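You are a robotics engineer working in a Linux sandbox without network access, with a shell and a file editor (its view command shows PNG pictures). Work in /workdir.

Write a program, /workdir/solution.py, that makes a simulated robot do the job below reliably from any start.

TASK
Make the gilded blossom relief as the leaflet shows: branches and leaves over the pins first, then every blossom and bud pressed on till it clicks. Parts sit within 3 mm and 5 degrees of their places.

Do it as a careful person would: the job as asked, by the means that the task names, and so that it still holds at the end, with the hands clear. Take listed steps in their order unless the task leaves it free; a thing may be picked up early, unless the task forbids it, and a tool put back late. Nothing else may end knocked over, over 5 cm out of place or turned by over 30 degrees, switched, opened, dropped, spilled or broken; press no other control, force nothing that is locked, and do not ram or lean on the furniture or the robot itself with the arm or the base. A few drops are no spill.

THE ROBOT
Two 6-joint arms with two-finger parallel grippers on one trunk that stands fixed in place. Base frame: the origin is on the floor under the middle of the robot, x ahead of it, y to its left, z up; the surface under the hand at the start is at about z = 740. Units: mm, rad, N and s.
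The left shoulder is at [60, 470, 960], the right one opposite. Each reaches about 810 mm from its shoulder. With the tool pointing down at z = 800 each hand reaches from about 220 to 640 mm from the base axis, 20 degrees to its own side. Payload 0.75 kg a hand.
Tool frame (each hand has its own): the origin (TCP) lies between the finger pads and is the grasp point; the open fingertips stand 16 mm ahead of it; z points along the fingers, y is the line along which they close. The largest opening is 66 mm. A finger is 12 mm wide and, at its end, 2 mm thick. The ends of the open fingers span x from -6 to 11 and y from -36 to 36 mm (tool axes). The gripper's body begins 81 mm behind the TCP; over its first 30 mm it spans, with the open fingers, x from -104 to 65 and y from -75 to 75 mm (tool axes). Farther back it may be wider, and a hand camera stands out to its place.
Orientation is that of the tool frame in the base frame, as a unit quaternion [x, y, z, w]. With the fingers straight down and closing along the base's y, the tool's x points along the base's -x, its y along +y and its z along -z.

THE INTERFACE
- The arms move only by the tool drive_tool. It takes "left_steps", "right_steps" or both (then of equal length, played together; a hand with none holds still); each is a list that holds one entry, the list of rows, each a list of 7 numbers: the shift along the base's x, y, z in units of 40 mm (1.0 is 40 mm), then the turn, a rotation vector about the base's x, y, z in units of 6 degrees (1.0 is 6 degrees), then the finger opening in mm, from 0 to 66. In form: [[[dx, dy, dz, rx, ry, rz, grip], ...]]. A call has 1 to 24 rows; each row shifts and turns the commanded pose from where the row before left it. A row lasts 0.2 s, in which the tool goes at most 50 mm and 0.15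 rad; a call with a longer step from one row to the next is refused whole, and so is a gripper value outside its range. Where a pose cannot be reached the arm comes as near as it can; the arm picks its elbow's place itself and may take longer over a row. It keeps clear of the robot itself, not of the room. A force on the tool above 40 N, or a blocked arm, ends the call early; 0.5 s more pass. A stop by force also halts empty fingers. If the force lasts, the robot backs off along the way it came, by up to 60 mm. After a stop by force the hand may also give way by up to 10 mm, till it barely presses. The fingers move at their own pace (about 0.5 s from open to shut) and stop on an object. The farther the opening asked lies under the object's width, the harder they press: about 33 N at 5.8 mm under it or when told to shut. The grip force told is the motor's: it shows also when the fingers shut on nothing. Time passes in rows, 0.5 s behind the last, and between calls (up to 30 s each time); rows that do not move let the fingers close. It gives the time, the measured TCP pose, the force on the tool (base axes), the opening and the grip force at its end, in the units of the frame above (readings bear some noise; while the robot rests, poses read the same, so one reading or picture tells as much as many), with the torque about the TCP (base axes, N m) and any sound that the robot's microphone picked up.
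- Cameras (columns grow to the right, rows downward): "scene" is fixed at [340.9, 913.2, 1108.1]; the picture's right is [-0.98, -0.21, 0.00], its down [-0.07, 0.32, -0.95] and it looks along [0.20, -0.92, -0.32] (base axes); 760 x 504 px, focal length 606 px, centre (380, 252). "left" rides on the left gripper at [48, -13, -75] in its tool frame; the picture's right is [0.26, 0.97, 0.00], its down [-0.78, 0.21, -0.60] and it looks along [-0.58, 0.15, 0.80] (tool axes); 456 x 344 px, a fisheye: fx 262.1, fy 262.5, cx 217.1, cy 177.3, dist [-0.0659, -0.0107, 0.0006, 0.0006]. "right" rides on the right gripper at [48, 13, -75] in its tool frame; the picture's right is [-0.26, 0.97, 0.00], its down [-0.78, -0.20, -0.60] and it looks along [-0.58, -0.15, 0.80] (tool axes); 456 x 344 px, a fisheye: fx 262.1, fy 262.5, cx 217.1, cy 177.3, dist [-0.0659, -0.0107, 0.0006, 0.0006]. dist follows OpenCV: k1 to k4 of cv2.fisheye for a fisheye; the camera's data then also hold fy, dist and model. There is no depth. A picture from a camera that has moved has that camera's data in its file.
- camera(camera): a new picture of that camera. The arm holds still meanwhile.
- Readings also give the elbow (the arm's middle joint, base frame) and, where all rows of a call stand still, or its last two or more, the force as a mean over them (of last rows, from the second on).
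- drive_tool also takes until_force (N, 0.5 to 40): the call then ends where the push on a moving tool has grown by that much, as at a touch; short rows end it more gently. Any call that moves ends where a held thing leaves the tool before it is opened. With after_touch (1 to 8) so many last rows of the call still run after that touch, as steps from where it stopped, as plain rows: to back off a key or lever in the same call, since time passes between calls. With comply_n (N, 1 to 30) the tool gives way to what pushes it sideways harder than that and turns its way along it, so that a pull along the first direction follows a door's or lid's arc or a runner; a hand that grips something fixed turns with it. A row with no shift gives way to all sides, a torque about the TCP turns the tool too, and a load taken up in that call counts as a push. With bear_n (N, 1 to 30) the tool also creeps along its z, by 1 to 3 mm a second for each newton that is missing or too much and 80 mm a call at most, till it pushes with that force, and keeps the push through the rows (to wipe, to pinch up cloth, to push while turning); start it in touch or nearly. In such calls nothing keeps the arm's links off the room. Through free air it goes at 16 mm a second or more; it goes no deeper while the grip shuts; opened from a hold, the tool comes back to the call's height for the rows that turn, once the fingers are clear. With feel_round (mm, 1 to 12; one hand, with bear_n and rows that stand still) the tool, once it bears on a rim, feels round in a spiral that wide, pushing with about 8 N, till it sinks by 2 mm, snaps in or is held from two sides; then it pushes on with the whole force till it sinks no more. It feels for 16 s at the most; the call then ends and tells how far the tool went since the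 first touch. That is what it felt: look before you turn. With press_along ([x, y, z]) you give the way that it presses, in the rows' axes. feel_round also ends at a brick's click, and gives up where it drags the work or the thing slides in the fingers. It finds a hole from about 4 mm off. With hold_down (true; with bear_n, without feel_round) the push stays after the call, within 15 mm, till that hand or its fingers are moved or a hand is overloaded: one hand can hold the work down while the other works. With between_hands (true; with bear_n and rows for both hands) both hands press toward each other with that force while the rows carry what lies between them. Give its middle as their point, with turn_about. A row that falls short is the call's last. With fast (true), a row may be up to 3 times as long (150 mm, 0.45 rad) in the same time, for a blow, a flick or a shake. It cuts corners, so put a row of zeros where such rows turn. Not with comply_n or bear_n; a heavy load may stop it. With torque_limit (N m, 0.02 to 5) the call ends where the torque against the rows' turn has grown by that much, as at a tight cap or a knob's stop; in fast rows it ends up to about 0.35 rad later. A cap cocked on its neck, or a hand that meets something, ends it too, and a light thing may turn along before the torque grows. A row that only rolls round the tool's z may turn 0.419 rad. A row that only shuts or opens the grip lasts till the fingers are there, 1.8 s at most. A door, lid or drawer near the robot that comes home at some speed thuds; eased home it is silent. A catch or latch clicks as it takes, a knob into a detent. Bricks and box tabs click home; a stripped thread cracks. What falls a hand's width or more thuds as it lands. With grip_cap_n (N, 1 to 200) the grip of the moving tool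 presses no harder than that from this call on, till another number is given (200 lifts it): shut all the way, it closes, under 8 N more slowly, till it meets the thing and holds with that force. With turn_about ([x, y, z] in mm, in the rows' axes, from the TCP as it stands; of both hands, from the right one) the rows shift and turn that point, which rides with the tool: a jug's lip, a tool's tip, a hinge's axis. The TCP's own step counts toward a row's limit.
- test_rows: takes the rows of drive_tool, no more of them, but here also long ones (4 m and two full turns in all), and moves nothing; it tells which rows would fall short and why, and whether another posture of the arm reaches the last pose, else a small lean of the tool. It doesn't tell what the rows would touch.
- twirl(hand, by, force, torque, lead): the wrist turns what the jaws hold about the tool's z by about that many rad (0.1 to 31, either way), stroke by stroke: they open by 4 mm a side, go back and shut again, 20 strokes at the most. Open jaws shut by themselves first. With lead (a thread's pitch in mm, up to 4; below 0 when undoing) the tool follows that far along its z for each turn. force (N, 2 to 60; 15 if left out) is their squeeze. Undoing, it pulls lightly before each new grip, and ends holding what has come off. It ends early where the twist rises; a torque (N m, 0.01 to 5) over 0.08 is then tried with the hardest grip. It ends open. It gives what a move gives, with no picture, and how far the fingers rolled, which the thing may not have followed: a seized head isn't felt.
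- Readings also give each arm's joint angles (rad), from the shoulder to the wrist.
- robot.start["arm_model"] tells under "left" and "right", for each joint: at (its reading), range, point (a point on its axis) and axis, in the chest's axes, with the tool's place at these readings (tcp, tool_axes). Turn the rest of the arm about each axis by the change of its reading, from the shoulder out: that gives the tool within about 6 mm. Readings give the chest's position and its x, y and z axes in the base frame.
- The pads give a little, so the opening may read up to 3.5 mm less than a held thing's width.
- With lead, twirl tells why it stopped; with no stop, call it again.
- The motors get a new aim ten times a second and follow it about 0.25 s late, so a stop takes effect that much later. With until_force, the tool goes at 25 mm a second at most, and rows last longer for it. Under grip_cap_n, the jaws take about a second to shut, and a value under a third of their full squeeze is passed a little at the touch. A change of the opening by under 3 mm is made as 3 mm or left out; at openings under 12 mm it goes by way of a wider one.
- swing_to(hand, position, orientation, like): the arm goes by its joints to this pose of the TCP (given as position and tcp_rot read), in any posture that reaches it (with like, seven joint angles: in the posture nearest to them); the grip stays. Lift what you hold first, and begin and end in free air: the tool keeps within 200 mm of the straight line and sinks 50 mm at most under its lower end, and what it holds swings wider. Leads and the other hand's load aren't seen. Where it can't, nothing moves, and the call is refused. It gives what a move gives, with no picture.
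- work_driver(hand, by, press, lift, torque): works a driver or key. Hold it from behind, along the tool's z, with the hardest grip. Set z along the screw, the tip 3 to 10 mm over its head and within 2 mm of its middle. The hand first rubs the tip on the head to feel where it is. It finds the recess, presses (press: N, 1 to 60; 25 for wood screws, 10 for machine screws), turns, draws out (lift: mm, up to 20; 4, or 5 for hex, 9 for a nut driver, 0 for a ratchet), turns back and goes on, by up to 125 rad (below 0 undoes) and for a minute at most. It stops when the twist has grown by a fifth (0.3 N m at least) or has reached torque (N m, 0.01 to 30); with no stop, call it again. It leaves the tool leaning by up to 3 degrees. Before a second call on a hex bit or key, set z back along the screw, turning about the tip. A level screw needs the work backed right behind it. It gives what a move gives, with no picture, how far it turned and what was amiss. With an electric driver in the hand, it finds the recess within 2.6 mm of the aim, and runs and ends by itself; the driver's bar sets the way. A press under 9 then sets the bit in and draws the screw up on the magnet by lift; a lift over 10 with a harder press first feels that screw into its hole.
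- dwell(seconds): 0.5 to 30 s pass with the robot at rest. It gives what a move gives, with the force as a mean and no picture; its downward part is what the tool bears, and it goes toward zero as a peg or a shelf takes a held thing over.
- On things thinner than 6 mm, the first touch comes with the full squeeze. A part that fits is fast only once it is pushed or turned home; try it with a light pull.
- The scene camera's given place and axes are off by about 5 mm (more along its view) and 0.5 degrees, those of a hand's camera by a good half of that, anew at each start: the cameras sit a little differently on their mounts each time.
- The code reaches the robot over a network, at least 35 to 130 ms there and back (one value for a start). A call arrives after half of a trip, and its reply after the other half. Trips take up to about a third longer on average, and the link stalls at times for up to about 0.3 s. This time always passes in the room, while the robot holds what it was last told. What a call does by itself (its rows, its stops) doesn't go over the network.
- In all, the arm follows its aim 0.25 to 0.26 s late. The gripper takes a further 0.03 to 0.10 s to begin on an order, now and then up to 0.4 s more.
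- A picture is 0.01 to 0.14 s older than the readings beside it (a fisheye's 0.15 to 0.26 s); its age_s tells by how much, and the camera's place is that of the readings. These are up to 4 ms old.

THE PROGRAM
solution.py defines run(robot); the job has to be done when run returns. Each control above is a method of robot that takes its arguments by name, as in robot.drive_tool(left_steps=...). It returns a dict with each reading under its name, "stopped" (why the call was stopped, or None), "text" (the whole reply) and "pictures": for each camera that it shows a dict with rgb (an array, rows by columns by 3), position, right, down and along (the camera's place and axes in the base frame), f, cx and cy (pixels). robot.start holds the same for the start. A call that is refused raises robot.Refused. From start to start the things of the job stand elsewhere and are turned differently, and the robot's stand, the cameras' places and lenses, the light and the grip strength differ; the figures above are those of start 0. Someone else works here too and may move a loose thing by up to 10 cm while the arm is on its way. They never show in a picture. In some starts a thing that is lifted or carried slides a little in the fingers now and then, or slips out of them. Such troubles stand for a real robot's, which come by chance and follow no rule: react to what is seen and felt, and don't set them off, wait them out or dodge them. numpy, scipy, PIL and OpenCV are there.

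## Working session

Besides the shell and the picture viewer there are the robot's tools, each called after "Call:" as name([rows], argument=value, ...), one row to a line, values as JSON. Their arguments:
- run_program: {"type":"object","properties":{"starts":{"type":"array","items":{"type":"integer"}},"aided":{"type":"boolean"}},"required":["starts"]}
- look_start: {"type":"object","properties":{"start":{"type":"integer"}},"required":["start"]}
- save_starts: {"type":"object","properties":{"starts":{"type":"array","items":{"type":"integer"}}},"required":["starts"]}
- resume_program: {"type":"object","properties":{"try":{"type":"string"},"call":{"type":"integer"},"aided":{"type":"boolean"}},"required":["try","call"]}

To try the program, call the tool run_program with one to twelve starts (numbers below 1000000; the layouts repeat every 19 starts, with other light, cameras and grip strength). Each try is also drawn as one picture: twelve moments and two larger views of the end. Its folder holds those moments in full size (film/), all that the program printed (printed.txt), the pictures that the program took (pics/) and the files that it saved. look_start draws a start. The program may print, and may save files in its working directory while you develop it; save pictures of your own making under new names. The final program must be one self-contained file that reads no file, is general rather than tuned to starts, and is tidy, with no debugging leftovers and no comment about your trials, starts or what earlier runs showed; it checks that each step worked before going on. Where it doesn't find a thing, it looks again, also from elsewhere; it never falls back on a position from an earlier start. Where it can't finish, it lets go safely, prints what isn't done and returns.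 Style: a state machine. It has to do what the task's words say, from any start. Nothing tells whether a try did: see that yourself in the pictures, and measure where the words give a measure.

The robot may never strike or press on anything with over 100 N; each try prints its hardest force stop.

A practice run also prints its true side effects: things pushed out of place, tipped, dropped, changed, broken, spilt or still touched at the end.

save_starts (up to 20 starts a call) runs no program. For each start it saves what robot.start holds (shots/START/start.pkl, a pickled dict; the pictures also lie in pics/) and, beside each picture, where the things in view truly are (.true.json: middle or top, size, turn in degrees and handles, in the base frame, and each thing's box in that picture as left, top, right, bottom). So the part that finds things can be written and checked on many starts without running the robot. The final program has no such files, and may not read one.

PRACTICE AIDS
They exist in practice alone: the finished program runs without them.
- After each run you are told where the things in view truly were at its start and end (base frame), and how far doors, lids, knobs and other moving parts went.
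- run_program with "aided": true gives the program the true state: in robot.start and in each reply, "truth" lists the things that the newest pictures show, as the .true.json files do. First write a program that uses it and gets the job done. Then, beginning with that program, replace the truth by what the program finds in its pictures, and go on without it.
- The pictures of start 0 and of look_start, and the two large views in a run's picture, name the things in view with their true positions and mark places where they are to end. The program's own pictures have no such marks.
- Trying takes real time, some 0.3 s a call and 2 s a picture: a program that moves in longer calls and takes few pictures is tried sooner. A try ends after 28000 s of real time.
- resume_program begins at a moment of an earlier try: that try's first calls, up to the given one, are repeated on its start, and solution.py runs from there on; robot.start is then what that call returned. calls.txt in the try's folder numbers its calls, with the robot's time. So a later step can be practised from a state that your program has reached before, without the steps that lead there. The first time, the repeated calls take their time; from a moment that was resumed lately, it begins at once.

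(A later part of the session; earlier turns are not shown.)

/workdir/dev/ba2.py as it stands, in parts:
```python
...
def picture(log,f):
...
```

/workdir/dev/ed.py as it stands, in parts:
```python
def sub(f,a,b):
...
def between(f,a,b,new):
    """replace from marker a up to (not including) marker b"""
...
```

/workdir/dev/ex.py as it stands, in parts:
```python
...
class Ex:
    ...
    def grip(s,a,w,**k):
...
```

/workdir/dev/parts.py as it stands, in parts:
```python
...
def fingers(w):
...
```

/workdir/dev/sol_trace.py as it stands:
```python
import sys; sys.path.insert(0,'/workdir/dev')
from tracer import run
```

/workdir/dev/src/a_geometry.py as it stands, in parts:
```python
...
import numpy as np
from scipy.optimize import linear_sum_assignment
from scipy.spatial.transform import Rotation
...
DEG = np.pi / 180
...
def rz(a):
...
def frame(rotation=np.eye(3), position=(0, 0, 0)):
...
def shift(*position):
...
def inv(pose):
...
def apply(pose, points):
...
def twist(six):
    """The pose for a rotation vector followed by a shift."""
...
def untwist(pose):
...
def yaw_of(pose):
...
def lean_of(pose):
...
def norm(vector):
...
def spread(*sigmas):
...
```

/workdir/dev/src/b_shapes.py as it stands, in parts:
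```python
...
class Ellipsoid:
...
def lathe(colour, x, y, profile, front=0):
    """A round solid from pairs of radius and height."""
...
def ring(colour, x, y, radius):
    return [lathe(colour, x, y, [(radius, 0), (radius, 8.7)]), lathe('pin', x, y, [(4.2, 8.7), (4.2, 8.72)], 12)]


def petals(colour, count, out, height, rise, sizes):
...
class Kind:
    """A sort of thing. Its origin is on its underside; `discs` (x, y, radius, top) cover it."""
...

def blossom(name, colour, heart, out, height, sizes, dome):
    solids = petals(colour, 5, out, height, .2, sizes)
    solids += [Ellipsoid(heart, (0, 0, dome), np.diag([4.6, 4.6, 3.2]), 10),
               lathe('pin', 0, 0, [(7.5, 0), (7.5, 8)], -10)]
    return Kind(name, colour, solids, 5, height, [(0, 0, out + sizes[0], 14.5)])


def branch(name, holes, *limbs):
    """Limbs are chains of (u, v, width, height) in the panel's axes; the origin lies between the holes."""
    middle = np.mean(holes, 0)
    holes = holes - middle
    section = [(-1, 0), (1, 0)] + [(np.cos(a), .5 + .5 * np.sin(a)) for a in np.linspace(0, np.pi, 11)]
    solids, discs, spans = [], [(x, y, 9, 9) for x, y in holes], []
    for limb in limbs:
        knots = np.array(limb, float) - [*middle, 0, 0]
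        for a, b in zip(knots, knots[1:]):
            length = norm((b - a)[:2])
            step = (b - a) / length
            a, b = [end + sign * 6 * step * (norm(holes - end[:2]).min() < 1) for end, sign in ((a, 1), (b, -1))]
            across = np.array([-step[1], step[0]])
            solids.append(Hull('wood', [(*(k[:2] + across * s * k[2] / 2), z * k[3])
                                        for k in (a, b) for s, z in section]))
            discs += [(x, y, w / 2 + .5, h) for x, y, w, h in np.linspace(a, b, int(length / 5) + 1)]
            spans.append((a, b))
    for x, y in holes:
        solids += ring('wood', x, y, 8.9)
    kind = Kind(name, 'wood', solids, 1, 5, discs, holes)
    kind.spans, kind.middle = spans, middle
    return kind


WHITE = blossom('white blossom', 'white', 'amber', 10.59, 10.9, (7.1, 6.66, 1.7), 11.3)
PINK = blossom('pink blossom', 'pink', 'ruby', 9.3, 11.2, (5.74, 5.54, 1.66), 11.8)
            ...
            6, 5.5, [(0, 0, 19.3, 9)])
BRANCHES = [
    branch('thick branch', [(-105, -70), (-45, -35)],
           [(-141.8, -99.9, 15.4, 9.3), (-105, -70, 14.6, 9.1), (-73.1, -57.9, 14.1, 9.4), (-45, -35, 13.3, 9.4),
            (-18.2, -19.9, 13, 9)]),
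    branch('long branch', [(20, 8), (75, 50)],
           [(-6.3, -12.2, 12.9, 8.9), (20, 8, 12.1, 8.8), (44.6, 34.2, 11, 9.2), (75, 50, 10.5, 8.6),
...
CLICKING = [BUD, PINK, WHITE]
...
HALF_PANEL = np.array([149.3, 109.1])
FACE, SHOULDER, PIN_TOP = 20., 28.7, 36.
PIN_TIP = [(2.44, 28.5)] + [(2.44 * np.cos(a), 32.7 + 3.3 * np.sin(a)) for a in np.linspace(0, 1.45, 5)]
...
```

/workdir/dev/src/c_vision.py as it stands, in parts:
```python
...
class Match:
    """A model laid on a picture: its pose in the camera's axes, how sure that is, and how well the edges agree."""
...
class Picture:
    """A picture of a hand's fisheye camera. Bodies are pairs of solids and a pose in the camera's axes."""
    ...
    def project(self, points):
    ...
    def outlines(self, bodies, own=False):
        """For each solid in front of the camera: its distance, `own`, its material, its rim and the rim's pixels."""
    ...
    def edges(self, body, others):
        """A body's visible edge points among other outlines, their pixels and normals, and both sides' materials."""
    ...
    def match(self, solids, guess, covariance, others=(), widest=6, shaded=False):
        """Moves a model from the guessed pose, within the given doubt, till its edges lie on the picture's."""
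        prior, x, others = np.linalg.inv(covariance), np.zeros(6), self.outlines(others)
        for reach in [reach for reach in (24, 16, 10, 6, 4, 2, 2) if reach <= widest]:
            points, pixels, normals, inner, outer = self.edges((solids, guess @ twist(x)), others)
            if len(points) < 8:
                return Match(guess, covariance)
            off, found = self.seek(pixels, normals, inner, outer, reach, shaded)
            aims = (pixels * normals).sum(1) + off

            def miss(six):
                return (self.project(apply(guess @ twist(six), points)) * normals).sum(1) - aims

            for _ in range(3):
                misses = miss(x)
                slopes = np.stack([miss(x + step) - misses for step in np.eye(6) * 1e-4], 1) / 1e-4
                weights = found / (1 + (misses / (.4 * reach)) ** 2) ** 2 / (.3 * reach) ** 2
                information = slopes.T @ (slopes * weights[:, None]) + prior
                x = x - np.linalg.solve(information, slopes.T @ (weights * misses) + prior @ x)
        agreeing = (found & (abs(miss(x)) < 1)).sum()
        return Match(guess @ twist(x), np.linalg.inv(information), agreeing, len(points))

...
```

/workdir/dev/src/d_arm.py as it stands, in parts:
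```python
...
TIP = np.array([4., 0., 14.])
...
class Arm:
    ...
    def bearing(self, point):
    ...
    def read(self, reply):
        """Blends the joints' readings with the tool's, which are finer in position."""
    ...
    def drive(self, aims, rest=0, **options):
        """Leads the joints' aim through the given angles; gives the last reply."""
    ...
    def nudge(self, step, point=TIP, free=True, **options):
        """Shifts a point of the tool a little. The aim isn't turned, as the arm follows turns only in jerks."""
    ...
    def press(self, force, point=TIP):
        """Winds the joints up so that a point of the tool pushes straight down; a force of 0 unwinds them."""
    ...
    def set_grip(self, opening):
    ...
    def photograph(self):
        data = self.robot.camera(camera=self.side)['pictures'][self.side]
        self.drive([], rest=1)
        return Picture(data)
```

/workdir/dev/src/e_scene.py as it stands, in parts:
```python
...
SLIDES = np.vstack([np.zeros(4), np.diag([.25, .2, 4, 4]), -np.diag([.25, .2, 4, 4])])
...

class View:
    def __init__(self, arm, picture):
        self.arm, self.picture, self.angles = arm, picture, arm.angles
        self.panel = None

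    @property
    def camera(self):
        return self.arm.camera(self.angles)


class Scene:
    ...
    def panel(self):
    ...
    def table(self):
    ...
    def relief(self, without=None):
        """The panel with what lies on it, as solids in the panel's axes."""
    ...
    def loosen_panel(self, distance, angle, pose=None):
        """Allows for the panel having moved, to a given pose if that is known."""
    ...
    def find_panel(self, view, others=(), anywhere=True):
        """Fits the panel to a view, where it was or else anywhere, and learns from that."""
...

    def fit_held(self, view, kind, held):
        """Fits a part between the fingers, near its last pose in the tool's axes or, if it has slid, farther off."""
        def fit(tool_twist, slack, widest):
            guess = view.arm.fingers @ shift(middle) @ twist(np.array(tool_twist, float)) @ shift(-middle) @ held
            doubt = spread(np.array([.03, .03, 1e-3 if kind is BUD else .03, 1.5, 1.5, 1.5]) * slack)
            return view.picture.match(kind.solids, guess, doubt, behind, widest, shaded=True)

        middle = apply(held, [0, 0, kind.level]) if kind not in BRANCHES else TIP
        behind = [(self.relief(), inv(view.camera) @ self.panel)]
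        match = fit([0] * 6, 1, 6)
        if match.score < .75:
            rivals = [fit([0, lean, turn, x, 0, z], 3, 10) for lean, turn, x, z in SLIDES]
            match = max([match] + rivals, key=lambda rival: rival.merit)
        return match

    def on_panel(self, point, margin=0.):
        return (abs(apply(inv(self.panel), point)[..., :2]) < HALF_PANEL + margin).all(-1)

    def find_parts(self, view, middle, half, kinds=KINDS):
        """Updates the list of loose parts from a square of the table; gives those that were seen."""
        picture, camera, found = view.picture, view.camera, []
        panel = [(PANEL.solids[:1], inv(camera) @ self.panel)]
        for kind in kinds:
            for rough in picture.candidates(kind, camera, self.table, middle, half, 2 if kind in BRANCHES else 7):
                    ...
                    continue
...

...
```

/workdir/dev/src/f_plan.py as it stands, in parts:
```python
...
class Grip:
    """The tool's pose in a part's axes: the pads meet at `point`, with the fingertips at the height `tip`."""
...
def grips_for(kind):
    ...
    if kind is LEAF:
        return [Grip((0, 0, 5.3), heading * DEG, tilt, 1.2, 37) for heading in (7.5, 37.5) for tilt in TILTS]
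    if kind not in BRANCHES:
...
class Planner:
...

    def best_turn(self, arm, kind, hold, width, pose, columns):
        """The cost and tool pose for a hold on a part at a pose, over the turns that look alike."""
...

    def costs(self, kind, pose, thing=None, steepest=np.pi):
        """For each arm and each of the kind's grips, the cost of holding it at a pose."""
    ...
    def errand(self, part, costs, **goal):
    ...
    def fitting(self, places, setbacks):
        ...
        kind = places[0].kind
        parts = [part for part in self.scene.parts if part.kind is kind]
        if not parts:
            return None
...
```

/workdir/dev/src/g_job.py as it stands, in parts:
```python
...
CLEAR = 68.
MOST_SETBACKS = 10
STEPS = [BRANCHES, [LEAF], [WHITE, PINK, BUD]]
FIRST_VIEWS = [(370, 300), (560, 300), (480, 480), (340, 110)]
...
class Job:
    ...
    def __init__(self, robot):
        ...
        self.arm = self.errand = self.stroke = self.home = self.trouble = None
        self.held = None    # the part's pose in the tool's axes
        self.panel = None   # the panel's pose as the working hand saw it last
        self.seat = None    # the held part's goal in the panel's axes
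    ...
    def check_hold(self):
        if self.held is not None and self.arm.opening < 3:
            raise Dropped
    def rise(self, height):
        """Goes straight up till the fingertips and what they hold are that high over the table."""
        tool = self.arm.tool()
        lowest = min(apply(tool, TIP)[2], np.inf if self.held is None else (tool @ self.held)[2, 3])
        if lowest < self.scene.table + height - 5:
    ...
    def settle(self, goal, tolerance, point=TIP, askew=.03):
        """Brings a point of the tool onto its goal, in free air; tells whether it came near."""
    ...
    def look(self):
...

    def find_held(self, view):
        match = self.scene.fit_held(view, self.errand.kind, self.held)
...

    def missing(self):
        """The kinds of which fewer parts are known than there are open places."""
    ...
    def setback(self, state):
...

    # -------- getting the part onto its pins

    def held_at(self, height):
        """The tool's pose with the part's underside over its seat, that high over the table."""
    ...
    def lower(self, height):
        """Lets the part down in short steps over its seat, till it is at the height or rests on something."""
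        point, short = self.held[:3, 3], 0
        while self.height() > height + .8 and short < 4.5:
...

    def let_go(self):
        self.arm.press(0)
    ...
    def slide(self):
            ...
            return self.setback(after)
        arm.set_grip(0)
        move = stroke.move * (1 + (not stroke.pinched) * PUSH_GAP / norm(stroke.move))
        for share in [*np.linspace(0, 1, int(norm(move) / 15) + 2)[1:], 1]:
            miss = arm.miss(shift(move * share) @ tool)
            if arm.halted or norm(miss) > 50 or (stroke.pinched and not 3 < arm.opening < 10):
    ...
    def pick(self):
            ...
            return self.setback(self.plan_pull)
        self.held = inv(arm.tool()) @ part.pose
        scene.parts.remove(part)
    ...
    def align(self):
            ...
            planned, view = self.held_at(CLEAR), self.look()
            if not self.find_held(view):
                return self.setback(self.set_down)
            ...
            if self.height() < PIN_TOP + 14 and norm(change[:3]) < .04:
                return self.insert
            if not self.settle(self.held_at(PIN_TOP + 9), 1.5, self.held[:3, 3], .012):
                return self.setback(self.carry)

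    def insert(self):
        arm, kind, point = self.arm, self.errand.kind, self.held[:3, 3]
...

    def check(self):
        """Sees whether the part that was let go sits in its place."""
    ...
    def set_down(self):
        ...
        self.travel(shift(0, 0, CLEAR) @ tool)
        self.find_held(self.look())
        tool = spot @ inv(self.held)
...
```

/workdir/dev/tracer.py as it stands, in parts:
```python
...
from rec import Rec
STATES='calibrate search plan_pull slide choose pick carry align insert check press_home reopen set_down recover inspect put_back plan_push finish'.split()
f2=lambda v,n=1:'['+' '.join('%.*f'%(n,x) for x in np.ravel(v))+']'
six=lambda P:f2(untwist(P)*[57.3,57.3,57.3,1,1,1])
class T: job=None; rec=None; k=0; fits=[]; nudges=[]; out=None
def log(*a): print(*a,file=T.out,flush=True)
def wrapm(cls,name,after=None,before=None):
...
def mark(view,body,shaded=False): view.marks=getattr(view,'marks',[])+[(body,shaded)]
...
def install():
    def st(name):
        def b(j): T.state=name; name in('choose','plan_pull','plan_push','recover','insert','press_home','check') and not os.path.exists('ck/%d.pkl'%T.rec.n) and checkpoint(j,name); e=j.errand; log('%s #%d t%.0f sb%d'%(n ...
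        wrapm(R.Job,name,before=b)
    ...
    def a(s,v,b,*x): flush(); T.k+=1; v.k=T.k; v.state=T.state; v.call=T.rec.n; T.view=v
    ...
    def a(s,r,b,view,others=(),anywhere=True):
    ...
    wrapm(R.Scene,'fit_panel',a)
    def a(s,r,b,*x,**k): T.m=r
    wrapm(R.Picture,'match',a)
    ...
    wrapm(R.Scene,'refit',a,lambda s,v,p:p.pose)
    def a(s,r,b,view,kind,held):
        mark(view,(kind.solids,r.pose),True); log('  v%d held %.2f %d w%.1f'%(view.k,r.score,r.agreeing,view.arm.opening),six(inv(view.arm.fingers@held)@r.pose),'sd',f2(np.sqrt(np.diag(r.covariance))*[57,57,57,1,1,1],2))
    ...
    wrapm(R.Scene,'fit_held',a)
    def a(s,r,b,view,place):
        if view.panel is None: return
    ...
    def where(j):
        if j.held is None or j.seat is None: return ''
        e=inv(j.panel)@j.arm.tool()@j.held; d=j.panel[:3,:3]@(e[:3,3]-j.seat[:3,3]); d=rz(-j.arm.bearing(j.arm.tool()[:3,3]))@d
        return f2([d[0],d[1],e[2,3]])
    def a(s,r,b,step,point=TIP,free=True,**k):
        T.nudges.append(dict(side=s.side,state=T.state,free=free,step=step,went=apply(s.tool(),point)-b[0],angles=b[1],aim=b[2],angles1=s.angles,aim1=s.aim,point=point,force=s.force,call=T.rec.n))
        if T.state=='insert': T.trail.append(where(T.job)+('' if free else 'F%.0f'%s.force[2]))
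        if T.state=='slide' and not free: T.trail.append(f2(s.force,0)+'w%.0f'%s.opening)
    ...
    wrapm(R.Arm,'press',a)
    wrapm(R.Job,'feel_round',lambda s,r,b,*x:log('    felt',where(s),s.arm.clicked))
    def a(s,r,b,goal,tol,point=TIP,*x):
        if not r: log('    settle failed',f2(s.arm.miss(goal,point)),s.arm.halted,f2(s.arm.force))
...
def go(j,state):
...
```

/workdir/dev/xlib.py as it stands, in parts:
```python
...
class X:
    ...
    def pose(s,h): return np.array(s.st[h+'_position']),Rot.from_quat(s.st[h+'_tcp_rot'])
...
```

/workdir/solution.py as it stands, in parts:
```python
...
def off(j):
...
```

```bash
cd /workdir/dev; cat > e1.py <<'E'
from ed import *
# shapes
sub('b_shapes.py',"[(radius, 0), (radius, 8.7)]), lathe('pin', x, y, [(4.2, 8.7), (4.2, 8.72)], 12)]","[(radius, 0), (radius, 9)]), lathe('pin', x, y, [(4.2, 9), (4.2, 9.02)], 12)]")
between('b_shapes.py',"def blossom(","def branch(","""def blossom(name, colour, heart, out, length, width):
    solids = petals(colour, 5, out, 10.9, .22, (length, width, 1.5))
    solids += [Ellipsoid(heart, (0, 0, 11.7), np.diag([4.53, 4.53, 3.2]), 10),
               lathe('pin', 0, 0, [(7.3, 0), (7.3, 8)], -10)]
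    return Kind(name, colour, solids, 5, 11, [(0, 0, out + length, 14.5)])


""")
between('b_shapes.py',"WHITE = blossom(","BRANCHES = [","""WHITE = blossom('white blossom', 'white', 'amber', 10.36, 7.58, 6.87)
PINK = blossom('pink blossom', 'pink', 'ruby', 9.25, 6.05, 5.78)
BUD = Kind('bud', 'red', [lathe('red', 0, 0, [(7.48, 0), (7.48, 11)]),
                          Ellipsoid('red', (0, 0, 10), np.diag([7.95, 7.95, 8.6]))], 360, 10, [(0, 0, 8, 19)])
LEAF = Kind('leaf rosette', 'green', petals('green', 6, 12.41, 5, .138, (6.92, 4.72, 2.94)) + ring('green', 0, 0, 8),
            6, 5, [(0, 0, 19.3, 9)])
""")
sub('b_shapes.py',"FACE, SHOULDER, PIN_TOP = 20., 28.7, 36.","FACE, SHOULDER, PIN_TOP = 20., 29., 36.2")
# the edges' common offset
sub('c_vision.py','''        """Moves a model from the guessed pose, within the given doubt, till its edges lie on the picture's."""
        prior, x, others = np.linalg.inv(covariance), np.zeros(6), self.outlines(others)
''','''        """Moves a model from the guessed pose, within the given doubt, till its edges lie on the picture's.

        A seventh unknown is how far blur has moved all the edges outward."""
        prior, x, others = np.linalg.inv(block_diag(covariance, .15 ** 2)), np.zeros(7), self.outlines(others)
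''')
sub('c_vision.py',"self.edges((solids, guess @ twist(x)), others)","self.edges((solids, guess @ twist(x[:6])), others)")
sub('c_vision.py',"""            def miss(six):
                return (self.project(apply(guess @ twist(six), points)) * normals).sum(1) - aims
""","""            def miss(seven):
                return (self.project(apply(guess @ twist(seven[:6]), points)) * normals).sum(1) + seven[6] - aims
""")
sub('c_vision.py',"np.eye(6) * 1e-4","np.eye(7) * 1e-4")
sub('c_vision.py',"return Match(guess @ twist(x), np.linalg.inv(information), agreeing","return Match(guess @ twist(x[:6]), np.linalg.inv(information)[:6, :6], agreeing")
sub('a_geometry.py',"from scipy.optimize","from scipy.linalg import block_diag\nfrom scipy.optimize")
sub('d_arm.py',"""        data = self.robot.camera(camera=self.side)['pictures'][self.side]
        self.drive([], rest=1)
        return Picture(data)
""","""        reply = self.robot.camera(camera=self.side)
        self.clicked |= 'snap' in reply['text']
        self.drive([], rest=1)
        return Picture(reply['pictures'][self.side])
""")
between('e_scene.py',"    def fit_held(","    def on_panel(",'''    def fit_held(self, view, hold):
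        """Fits a part between the fingers, near where it was gripped or, if it has slid, farther off."""
        def fit(tool_twist, slack, depth, widest):
            guess = view.arm.fingers @ shift(middle) @ twist(np.array(tool_twist, float)) @ shift(-middle) @ hold.anchor
            doubt = spread(np.array([.03, .03, 1e-3 if kind is BUD else .03, 1.5, 1.5]) * slack, depth)
            return view.picture.match(kind.solids, guess, doubt, behind, widest, shaded=True)

        kind = hold.kind
        middle = apply(hold.anchor, [0, 0, kind.level]) if kind not in BRANCHES else TIP
        behind = [(self.relief(), inv(view.camera) @ self.panel)]
        match = fit([0] * 6, 1, hold.depth_doubt, 6)
        if match.score < .75:
            rivals = [fit([0, lean, turn, x, 0, z], 3, 3, 10) for lean, turn, x, z in SLIDES]
            best = max(rivals, key=lambda rival: rival.merit)
            match = best if best.merit > 1.15 * match.merit else match
        if match.score > .45:
            hold.see(inv(view.arm.fingers) @ match.pose)
        return match.score > .45

''')
sub('e_scene.py',"class View:",'''class Hold:
    """A part's pose in the tool's axes. A picture tells its depth badly, so fits start from an anchor."""

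    def __init__(self, kind, pose):
        self.kind, self.pose, self.anchor, self.depth_doubt, self.gauged = kind, pose, pose, 1., False

    def see(self, pose):
        slide = untwist(inv(self.anchor) @ pose)
        if norm(slide[:3]) > .06 or norm(slide[3:]) > 3:
            self.anchor, self.depth_doubt, self.gauged = pose, 1.5, False
        self.pose = pose

    def gauge(self, eye, lower_by):
        """Moves the part along the line of sight, since a touch has shown it to be that much lower."""
        ray = apply(inv(self.pose), eye) - [0, 0, self.kind.level]
        self.pose = self.anchor = self.pose @ shift(-lower_by * ray / ray[2])
        self.depth_doubt, self.gauged = .15, True


class View:''')
sub('f_plan.py',"Grip((0, 0, 5.3), heading * DEG, tilt, 1.2, 37)","Grip((0, 0, 5), heading * DEG, tilt, 1.2, 37)")
sub('f_plan.py',"""        parts = [part for part in self.scene.parts if part.kind is kind]
""","""        parts = [part for part in self.scene.strays() or self.scene.parts if part.kind is kind]
""")
sub('e_scene.py',"    def find_parts(",'''    def strays(self):
        return [part for part in self.parts if self.on_panel(part.pose[:3, 3])]

    def find_parts(''')
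s=open('/workdir/dev/src/g_job.py').read()
s=s.replace("self.held = None    # the part's pose in the tool's axes","self.hold = None").replace("self.held is not None","self.hold").replace("self.held is None","self.hold is None").replace("self.held = None","self.hold = None").replace("self.held = inv(arm.tool()) @ part.pose","self.hold = Hold(part.kind, inv(arm.tool()) @ part.pose)")
s=s.replace("self.held[","self.hold.pose[").replace("self.held)","self.hold.pose)").replace("self.held\n","self.hold.pose\n")
open('/workdir/dev/src/g_job.py','w').write(s)
between('g_job.py',"    def find_held(","    def missing(","")
sub('g_job.py',"if not self.find_held(view):","if not self.scene.fit_held(view, self.hold):")
sub('g_job.py',"self.find_held(self.look())","scene.fit_held(self.look(), self.hold)")
between('g_job.py',"    def held_at(","    def let_go(",'''    def outward(self):
        """Level axes at the hand: away from the shoulder, and across."""
        return rz(self.arm.bearing(self.arm.tool()[:3, 3]))

    def held_at(self, height, out=0., across=0.):
        """The tool's pose with the part's underside over its seat, that high over the table."""
        return shift(self.outward() @ [out, across, height - self.seat[2, 3]]) @ self.panel @ self.seat @ inv(self.hold.pose)

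    def held_now(self):
        """The held part's pose in the panel's axes."""
        return inv(self.panel) @ self.arm.tool() @ self.hold.pose

    def height(self):
        return self.held_now()[2, 3]

    def off_seat(self):
        """How far the held part is from over its seat: outward and across."""
        return (self.outward().T @ self.panel[:3, :3] @ (self.held_now() - self.seat)[:3, 3])[:2]

    def step_to(self, *where):
        point = self.hold.pose[:3, 3]
        self.arm.nudge(self.arm.miss(self.held_at(*where), point), point, free=False)
        self.check_hold()

    def descend(self, height, out=0., across=0.):
        """Lets the part down in short steps till it is at the height or rests on something; tells which."""
        forces = []
        while self.height() > height + .7 and len(forces) < 9:
            before = self.height()
            self.step_to(max(before - 2.5, height - .5), out, across)
            forces.append(self.arm.force[2])
            if before - self.height() < 1.3 and forces[-1] > min(*forces, 3) + 2.5:
                break
        return self.height() < height + 1

    def pass_ledge(self, ledge, out, across):
        """Lets the part down inward of its seat; if it comes to rest on the ledge, sweeps it outward till it drops."""
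        for _ in range(7 * (not self.descend(ledge - 3.7, out, across))):
            out = max(self.off_seat()[0] + 1, out + .4)
            self.step_to(self.height() - (.6 if self.arm.force[2] > 7 else 1.5), out, across)
            if self.height() < ledge - 2.7 or self.off_seat()[0] > 2.3:
                break
        return self.height() < ledge - 2.7

    def press_till_click(self, forces, point):
        """Presses harder and harder, unless the hand slides off."""
        start = apply(self.arm.tool(), point)
        for force in forces:
            if self.arm.clicked or norm((apply(self.arm.tool(), point) - start) * (1, 1, .4)) > 3.5:
                break
            self.arm.press(force, point)
        self.arm.press(0)

    def lift_off(self):
        self.arm.press(0)
        self.rise(PIN_TOP + 12)

''')
sub('g_job.py',"""        arm.set_grip(0)
        if not -7 <""","""        arm.set_grip(0)
        if part.kind is LEAF:
            self.grip_flats(tool)
        if not -7 <""")
sub('g_job.py',"    # -------- getting the part onto its pins\n",'''    def grip_flats(self, tool):
        """A rosette gripped over its corners twists in the fingers, so the hand turns till it closes on two flats."""
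        arm, part, width = self.arm, self.errand.part, self.errand.grip.width
        columns = self.planner.columns(part)
        ways = [[part.pose @ frame(rz(turn * sense)) @ inv(part.pose) @ tool for turn in (15 * DEG, 30 * DEG)]
                for sense in (1, -1)]
        for turned in min(ways, key=lambda way: self.planner.cost(arm, way[-1], width, columns)):
            if arm.opening < ROSETTE_FLATS + .8 or self.planner.cost(arm, turned, width, columns) == np.inf:
                break
            arm.set_grip(width + 12)
            self.settle(shift(0, 0, 7) @ turned, 2)
            self.settle(turned, 1)
            arm.set_grip(0)

    # -------- getting the part onto its pins
''')
sub('g_job.py',"MOST_SETBACKS = 10\n","MOST_SETBACKS = 12\nROSETTE_FLATS = 33.3\n")
between('f_plan.py',"    def best_turn(","    def costs(",'''    def cost(self, arm, tool, width, columns):
        room = min(self.room(tool, width + more, columns) for more in (2, 10))
        return self.strain(arm, tool) + max(6 - room, 0) ** 2 / 3 if room > .5 else np.inf

    def best_turn(self, arm, kind, hold, width, pose, columns):
        """The cost and tool pose for a hold on a part at a pose, over the turns that look alike."""
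        best = np.inf, None
        tools = [pose @ turn @ hold for turn in kind.turns]
        for strain, tool in sorted(((self.strain(arm, tool), tool) for tool in tools), key=lambda pair: pair[0]):
            if strain >= best[0]:
                break
            best = min(best, (self.cost(arm, tool, width, columns), tool), key=lambda pair: pair[0])
        return best

''')
sub('g_job.py',"""                return self.insert
""","""                unsure = self.hold.kind is BUD or (self.hold.kind in CLICKING and self.misses)
                return self.gauge if unsure and not self.hold.gauged else self.insert
""")
between('g_job.py',"    def insert(","    def check(",'''    def gauge(self):
        """Rests the socket's rim on the pin, which tells how deep the part really sits in the fingers."""
        self.settle(self.held_at(PIN_TOP + 4, 0, 4.7), 1, self.hold.pose[:3, 3])
        if not self.descend(PIN_TOP - 5, 0, 4.7):
            self.hold.gauge(inv(self.arm.fingers)[:3, 3], np.clip(self.height() - PIN_TOP, -4, 4))
        self.lift_off()
        return self.insert

    def insert(self):
        """Threads the part onto its pins."""
        kind, point = self.hold.kind, self.hold.pose[:3, 3]
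        out, across = SWEEPS[self.misses % len(SWEEPS)]
        self.arm.clicked = False
        self.settle(self.held_at(PIN_TOP + 6, out, across), 1.5, point, .012)
        self.settle(self.held_at(PIN_TOP + 3, out, across), .6, point)
        self.scene.loosen_panel(1, .005)
        if not self.pass_ledge(PIN_TOP, out, across):
            return self.withdraw
        if kind in CLICKING:
            self.descend(SHOULDER + 2.5)
        elif self.pass_ledge(SHOULDER, out - .3, across):
            self.descend(FACE)
        else:
            return self.withdraw
        return self.fasten

    def fasten(self):
        """Sees that the part sits square on its pins, presses it on if it clicks, and lets go."""
        arm, kind, place = self.arm, self.hold.kind, self.errand.place
        if not arm.clicked:
            view = self.look()
            if not (self.scene.fit_held(view, self.hold) and self.find_panel(view)):
                return self.withdraw
            error = inv(self.seat) @ self.held_now()
            if (norm(error[:2, 3]) > 3 or error[2, 3] > (5 if kind in CLICKING else 3) or lean_of(error) > 6 * DEG
                    or (abs(yaw_of(error)) > 3 * DEG and kind is not BUD)):
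                return self.withdraw
        if kind in CLICKING:
            self.press_till_click((7, 12, 17, 22, 27), self.hold.pose[:3, 3])
            if not arm.clicked and norm(self.off_seat()) > 3:
                return self.withdraw
        place.filled, place.clicked = self.held_now(), arm.clicked
        self.let_go()
        return self.check

    def withdraw(self):
        self.lift_off()
        self.misses += 1
        return self.setback(self.align if self.misses < 6 else self.set_down)

''')
sub('g_job.py',"STEPS = [","SWEEPS = [(-.8, 0), (-1.5, 0), (-1.2, .8), (-1.2, -.8), (-2.2, 0)]\nSTEPS = [")
E
python3 e1.py; python3 build.py; grep -n "self.held\b" src/g_job.py
python3 - <<'E'
s=open('/workdir/dev/tracer.py').read()
s=s.replace("insert check press_home","gauge insert fasten withdraw check press_home")
i=s.index("    def a(s,r,b,view,kind,held):"); j=s.index("    def a(s,r,b,view,place):")
s=s[:i]+'''    def a(s,r,b,view,hold):
        m=max(T.ms,key=lambda m:m.merit); P=view.arm.fingers@hold.pose; kind=hold.kind
        mark(view,(kind.solids,P),True); log('  v%d held %.2f %d w%.1f%s'%(view.k,m.score,m.agreeing,view.arm.opening,'*'*(len(T.ms)>1)),six(inv(b)@hold.pose))
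        T.fits.append(dict(what='held',state=T.state,k=view.k,call=view.call,kind=kind.name,pose=P,before=view.arm.fingers@b,fingers=view.arm.fingers,opening=view.arm.opening,panel=inv(view.camera)@s.panel,filled=[p.filled for p in s.places],seat=T.job.seat))
    wrapm(R.Scene,'fit_held',a,lambda s,v,h:setattr(T,'ms',[]) or h.pose)
    wrapm(R.Hold,'gauge',lambda s,r,b,eye,by:log('    gauged %.1f'%by))
'''+s[j:]
s=s.replace("def a(s,r,b,*x,**k): T.m=r","def a(s,r,b,*x,**k): T.m=r; T.ms.append(r)").replace("nudges=[]; out","nudges=[]; ms=[]; out")
s=s.replace("j.held is None","j.hold is None").replace("@j.held;","@j.hold.pose;").replace("if T.state=='insert': T.trail","if T.state in('insert','gauge'): T.trail")
s=s.replace("    wrapm(R.Job,'feel_round',lambda s,r,b,*x:log('    felt',where(s),s.arm.clicked))\n","    wrapm(R.Job,'let_go',before=lambda s:s.errand.place and T.state=='fasten' and T.trail.append('end'+where(s)))\n")
s=s.replace("'recover','insert','press_home','check')","'recover','align','press_home','check')")
open('/workdir/dev/tracer.py','w').write(s)
E
cp sol_trace.py ../solution.py; python3 t7.py 20 | tail -3
```

```text
25 forked branch [636.49 317.55 739.42] score 0.47 agree 73 share 0.64
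25 bent branch [398.98 296.72 739.38] score 0.95 agree 193 share 1.21
25 bent branch [642.64 305.95 739.67] score 0.45 agree 63 share 0.55
```

Call:
run_program(starts=[3,8], aided=true)

```text
start 3: the program ran to its end; ended at 875 s after 640 calls; force stops 0; side effects: none; picture: runs/022_start3/film.png
truly, at the start (base frame, mm): gilded panel middle [549.0, 2.0, 758.0], turned -90.0 degrees; thick branch middle [470.0, 272.0, 744.0], turned -101.0 degrees; long branch middle [631.0, 319.0, 744.0], turned -113.0 degrees; forked branch middle [503.0, 479.0, 744.0], turned -71.0 degrees; bent branch middle [404.0, 299.0, 744.0], turned -102.0 degrees; leaf rosette middle [634.0, 207.0, 744.0], turned -76.0 degrees; leaf rosette middle [729.0, 231.0, 744.0], turned -71.0 degrees; leaf rosette middle [674.0, 308.0, 744.0], turned -75.0 degrees; white blossom middle [341.0, -80.0, 747.0], turned -120.0 degrees; white blossom middle [532.0, -265.0, 747.0], turned -63.0 degrees; white blossom middle [687.0, -340.0, 747.0], turned -60.0 degrees; white blossom middle [396.0, -397.0, 747.0], turned -32.0 degrees; white blossom middle [644.0, -228.0, 747.0], turned 36.0 degrees; pink blossom middle [372.0, -168.0, 747.0], turned 45.0 degrees; pink blossom middle [580.0, -326.0, 747.0], turned 83.0 degrees; pink blossom middle [582.0, -206.0, 747.0], turned 122.0 degrees
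truly, at the end (base frame, mm): gilded panel middle [550.0, 0.0, 758.0], turned -93.0 degrees; thick branch middle [460.0, 263.0, 744.0], turned -35.0 degrees; long branch middle [585.0, -64.0, 764.0], turned -93.0 degrees; forked branch middle [579.0, 76.0, 764.0], turned -93.0 degrees; bent branch middle [505.0, -58.0, 764.0], turned -93.0 degrees; leaf rosette middle [634.0, 207.0, 744.0], turned -76.0 degrees; leaf rosette middle [729.0, 231.0, 744.0], turned -71.0 degrees; leaf rosette middle [674.0, 308.0, 744.0], turned -75.0 degrees; white blossom middle [515.0, -483.0, 747.0], turned -176.0 degrees; white blossom middle [532.0, -265.0, 747.0], turned -63.0 degrees; white blossom middle [687.0, -340.0, 747.0], turned -60.0 degrees; white blossom middle [396.0, -397.0, 747.0], turned -32.0 degrees; white blossom middle [644.0, -228.0, 747.0], turned 36.0 degrees; pink blossom middle [385.0, -262.0, 747.0], turned 34.0 degrees; pink blossom middle [580.0, -326.0, 747.0], turned 83.0 degrees; pink blossom middle [582.0, -206.0, 747.0], turned 122.0 degrees
Not done, as too many tries in a row went wrong: thick branch at (-75, -52), leaf rosette at (-20, 60), leaf rosette at (85, 0), leaf rosette at (-40, -87), bud at (-20, 60), bud at (85, 0), bud at (-40, -87), pink blossom at (-125, 36), pink blossom at (-88, -5), pink blossom at (20, 8), pink blossom at (30, 85), pink blossom at (90, -50), white blossom at (-105, -70), white blossom at (-75, 55), white blossom at (-45, -35), white blossom at (25, -55), white blossom at (75, 50).
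calls 640 views 144 clock 874.4 cpu 45 wall 612

start 8: the program ran to its end; ended at 1218 s after 1104 calls; force stops 0; side effects: none; picture: runs/022_start8/film.png
truly, at the start (base frame, mm): gilded panel middle [491.0, 0.0, 758.0], turned -93.0 degrees; thick branch middle [329.0, 292.0, 744.0], turned -143.0 degrees; long branch middle [610.0, 270.0, 744.0], turned -144.0 degrees; forked branch middle [469.0, 462.0, 744.0], turned -82.0 degrees; bent branch middle [476.0, 279.0, 744.0], turned -108.0 degrees; leaf rosette middle [676.0, 185.0, 744.0], turned -78.0 degrees; leaf rosette middle [707.0, 294.0, 744.0], turned -87.0 degrees; leaf rosette middle [644.0, 376.0, 744.0], turned -64.0 degrees; white blossom middle [318.0, -85.0, 747.0], turned -74.0 degrees; white blossom middle [512.0, -266.0, 747.0], turned -48.0 degrees; white blossom middle [683.0, -340.0, 747.0], turned -23.0 degrees; white blossom middle [311.0, -294.0, 747.0], turned 13.0 degrees; white blossom middle [652.0, -134.0, 747.0], turned 8.0 degrees; pink blossom middle [449.0, -255.0, 747.0], turned 94.0 degrees; pink blossom middle [460.0, -356.0, 747.0], turned 73.0 degrees; pink blossom middle [612.0, -205.0, 747.0], turned 105.0 degrees
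truly, at the end (base frame, mm): gilded panel middle [489.0, -5.0, 758.0], turned -94.0 degrees; thick branch middle [433.0, 79.0, 764.0], turned -94.0 degrees; long branch middle [523.0, -70.0, 764.0], turned -94.0 degrees; forked branch middle [519.0, 71.0, 764.0], turned -94.0 degrees; bent branch middle [442.0, -62.0, 764.0], turned -94.0 degrees; leaf rosette middle [483.0, -90.0, 764.0], turned -155.0 degrees; leaf rosette middle [549.0, 11.0, 764.0], turned -94.0 degrees; leaf rosette middle [404.0, 40.0, 764.0], turned -154.0 degrees; white blossom middle [457.0, 42.0, 776.0], turned -21.0 degrees; white blossom middle [426.0, 104.0, 776.0], turned 53.0 degrees; white blossom middle [432.0, -26.0, 776.0], turned 50.0 degrees; white blossom middle [548.0, 66.0, 776.0], turned 50.0 degrees; pink blossom middle [495.0, -25.0, 776.0], turned 123.0 degrees; pink blossom middle [433.0, -92.0, 776.0], turned 122.0 degrees; pink blossom middle [489.0, 83.0, 776.0], turned 123.0 degrees; pink blossom middle [532.0, 117.0, 776.0], turned -165.0 degrees
The relief is made.
calls 1104 views 182 clock 1218.2 cpu 58 wall 1176
```

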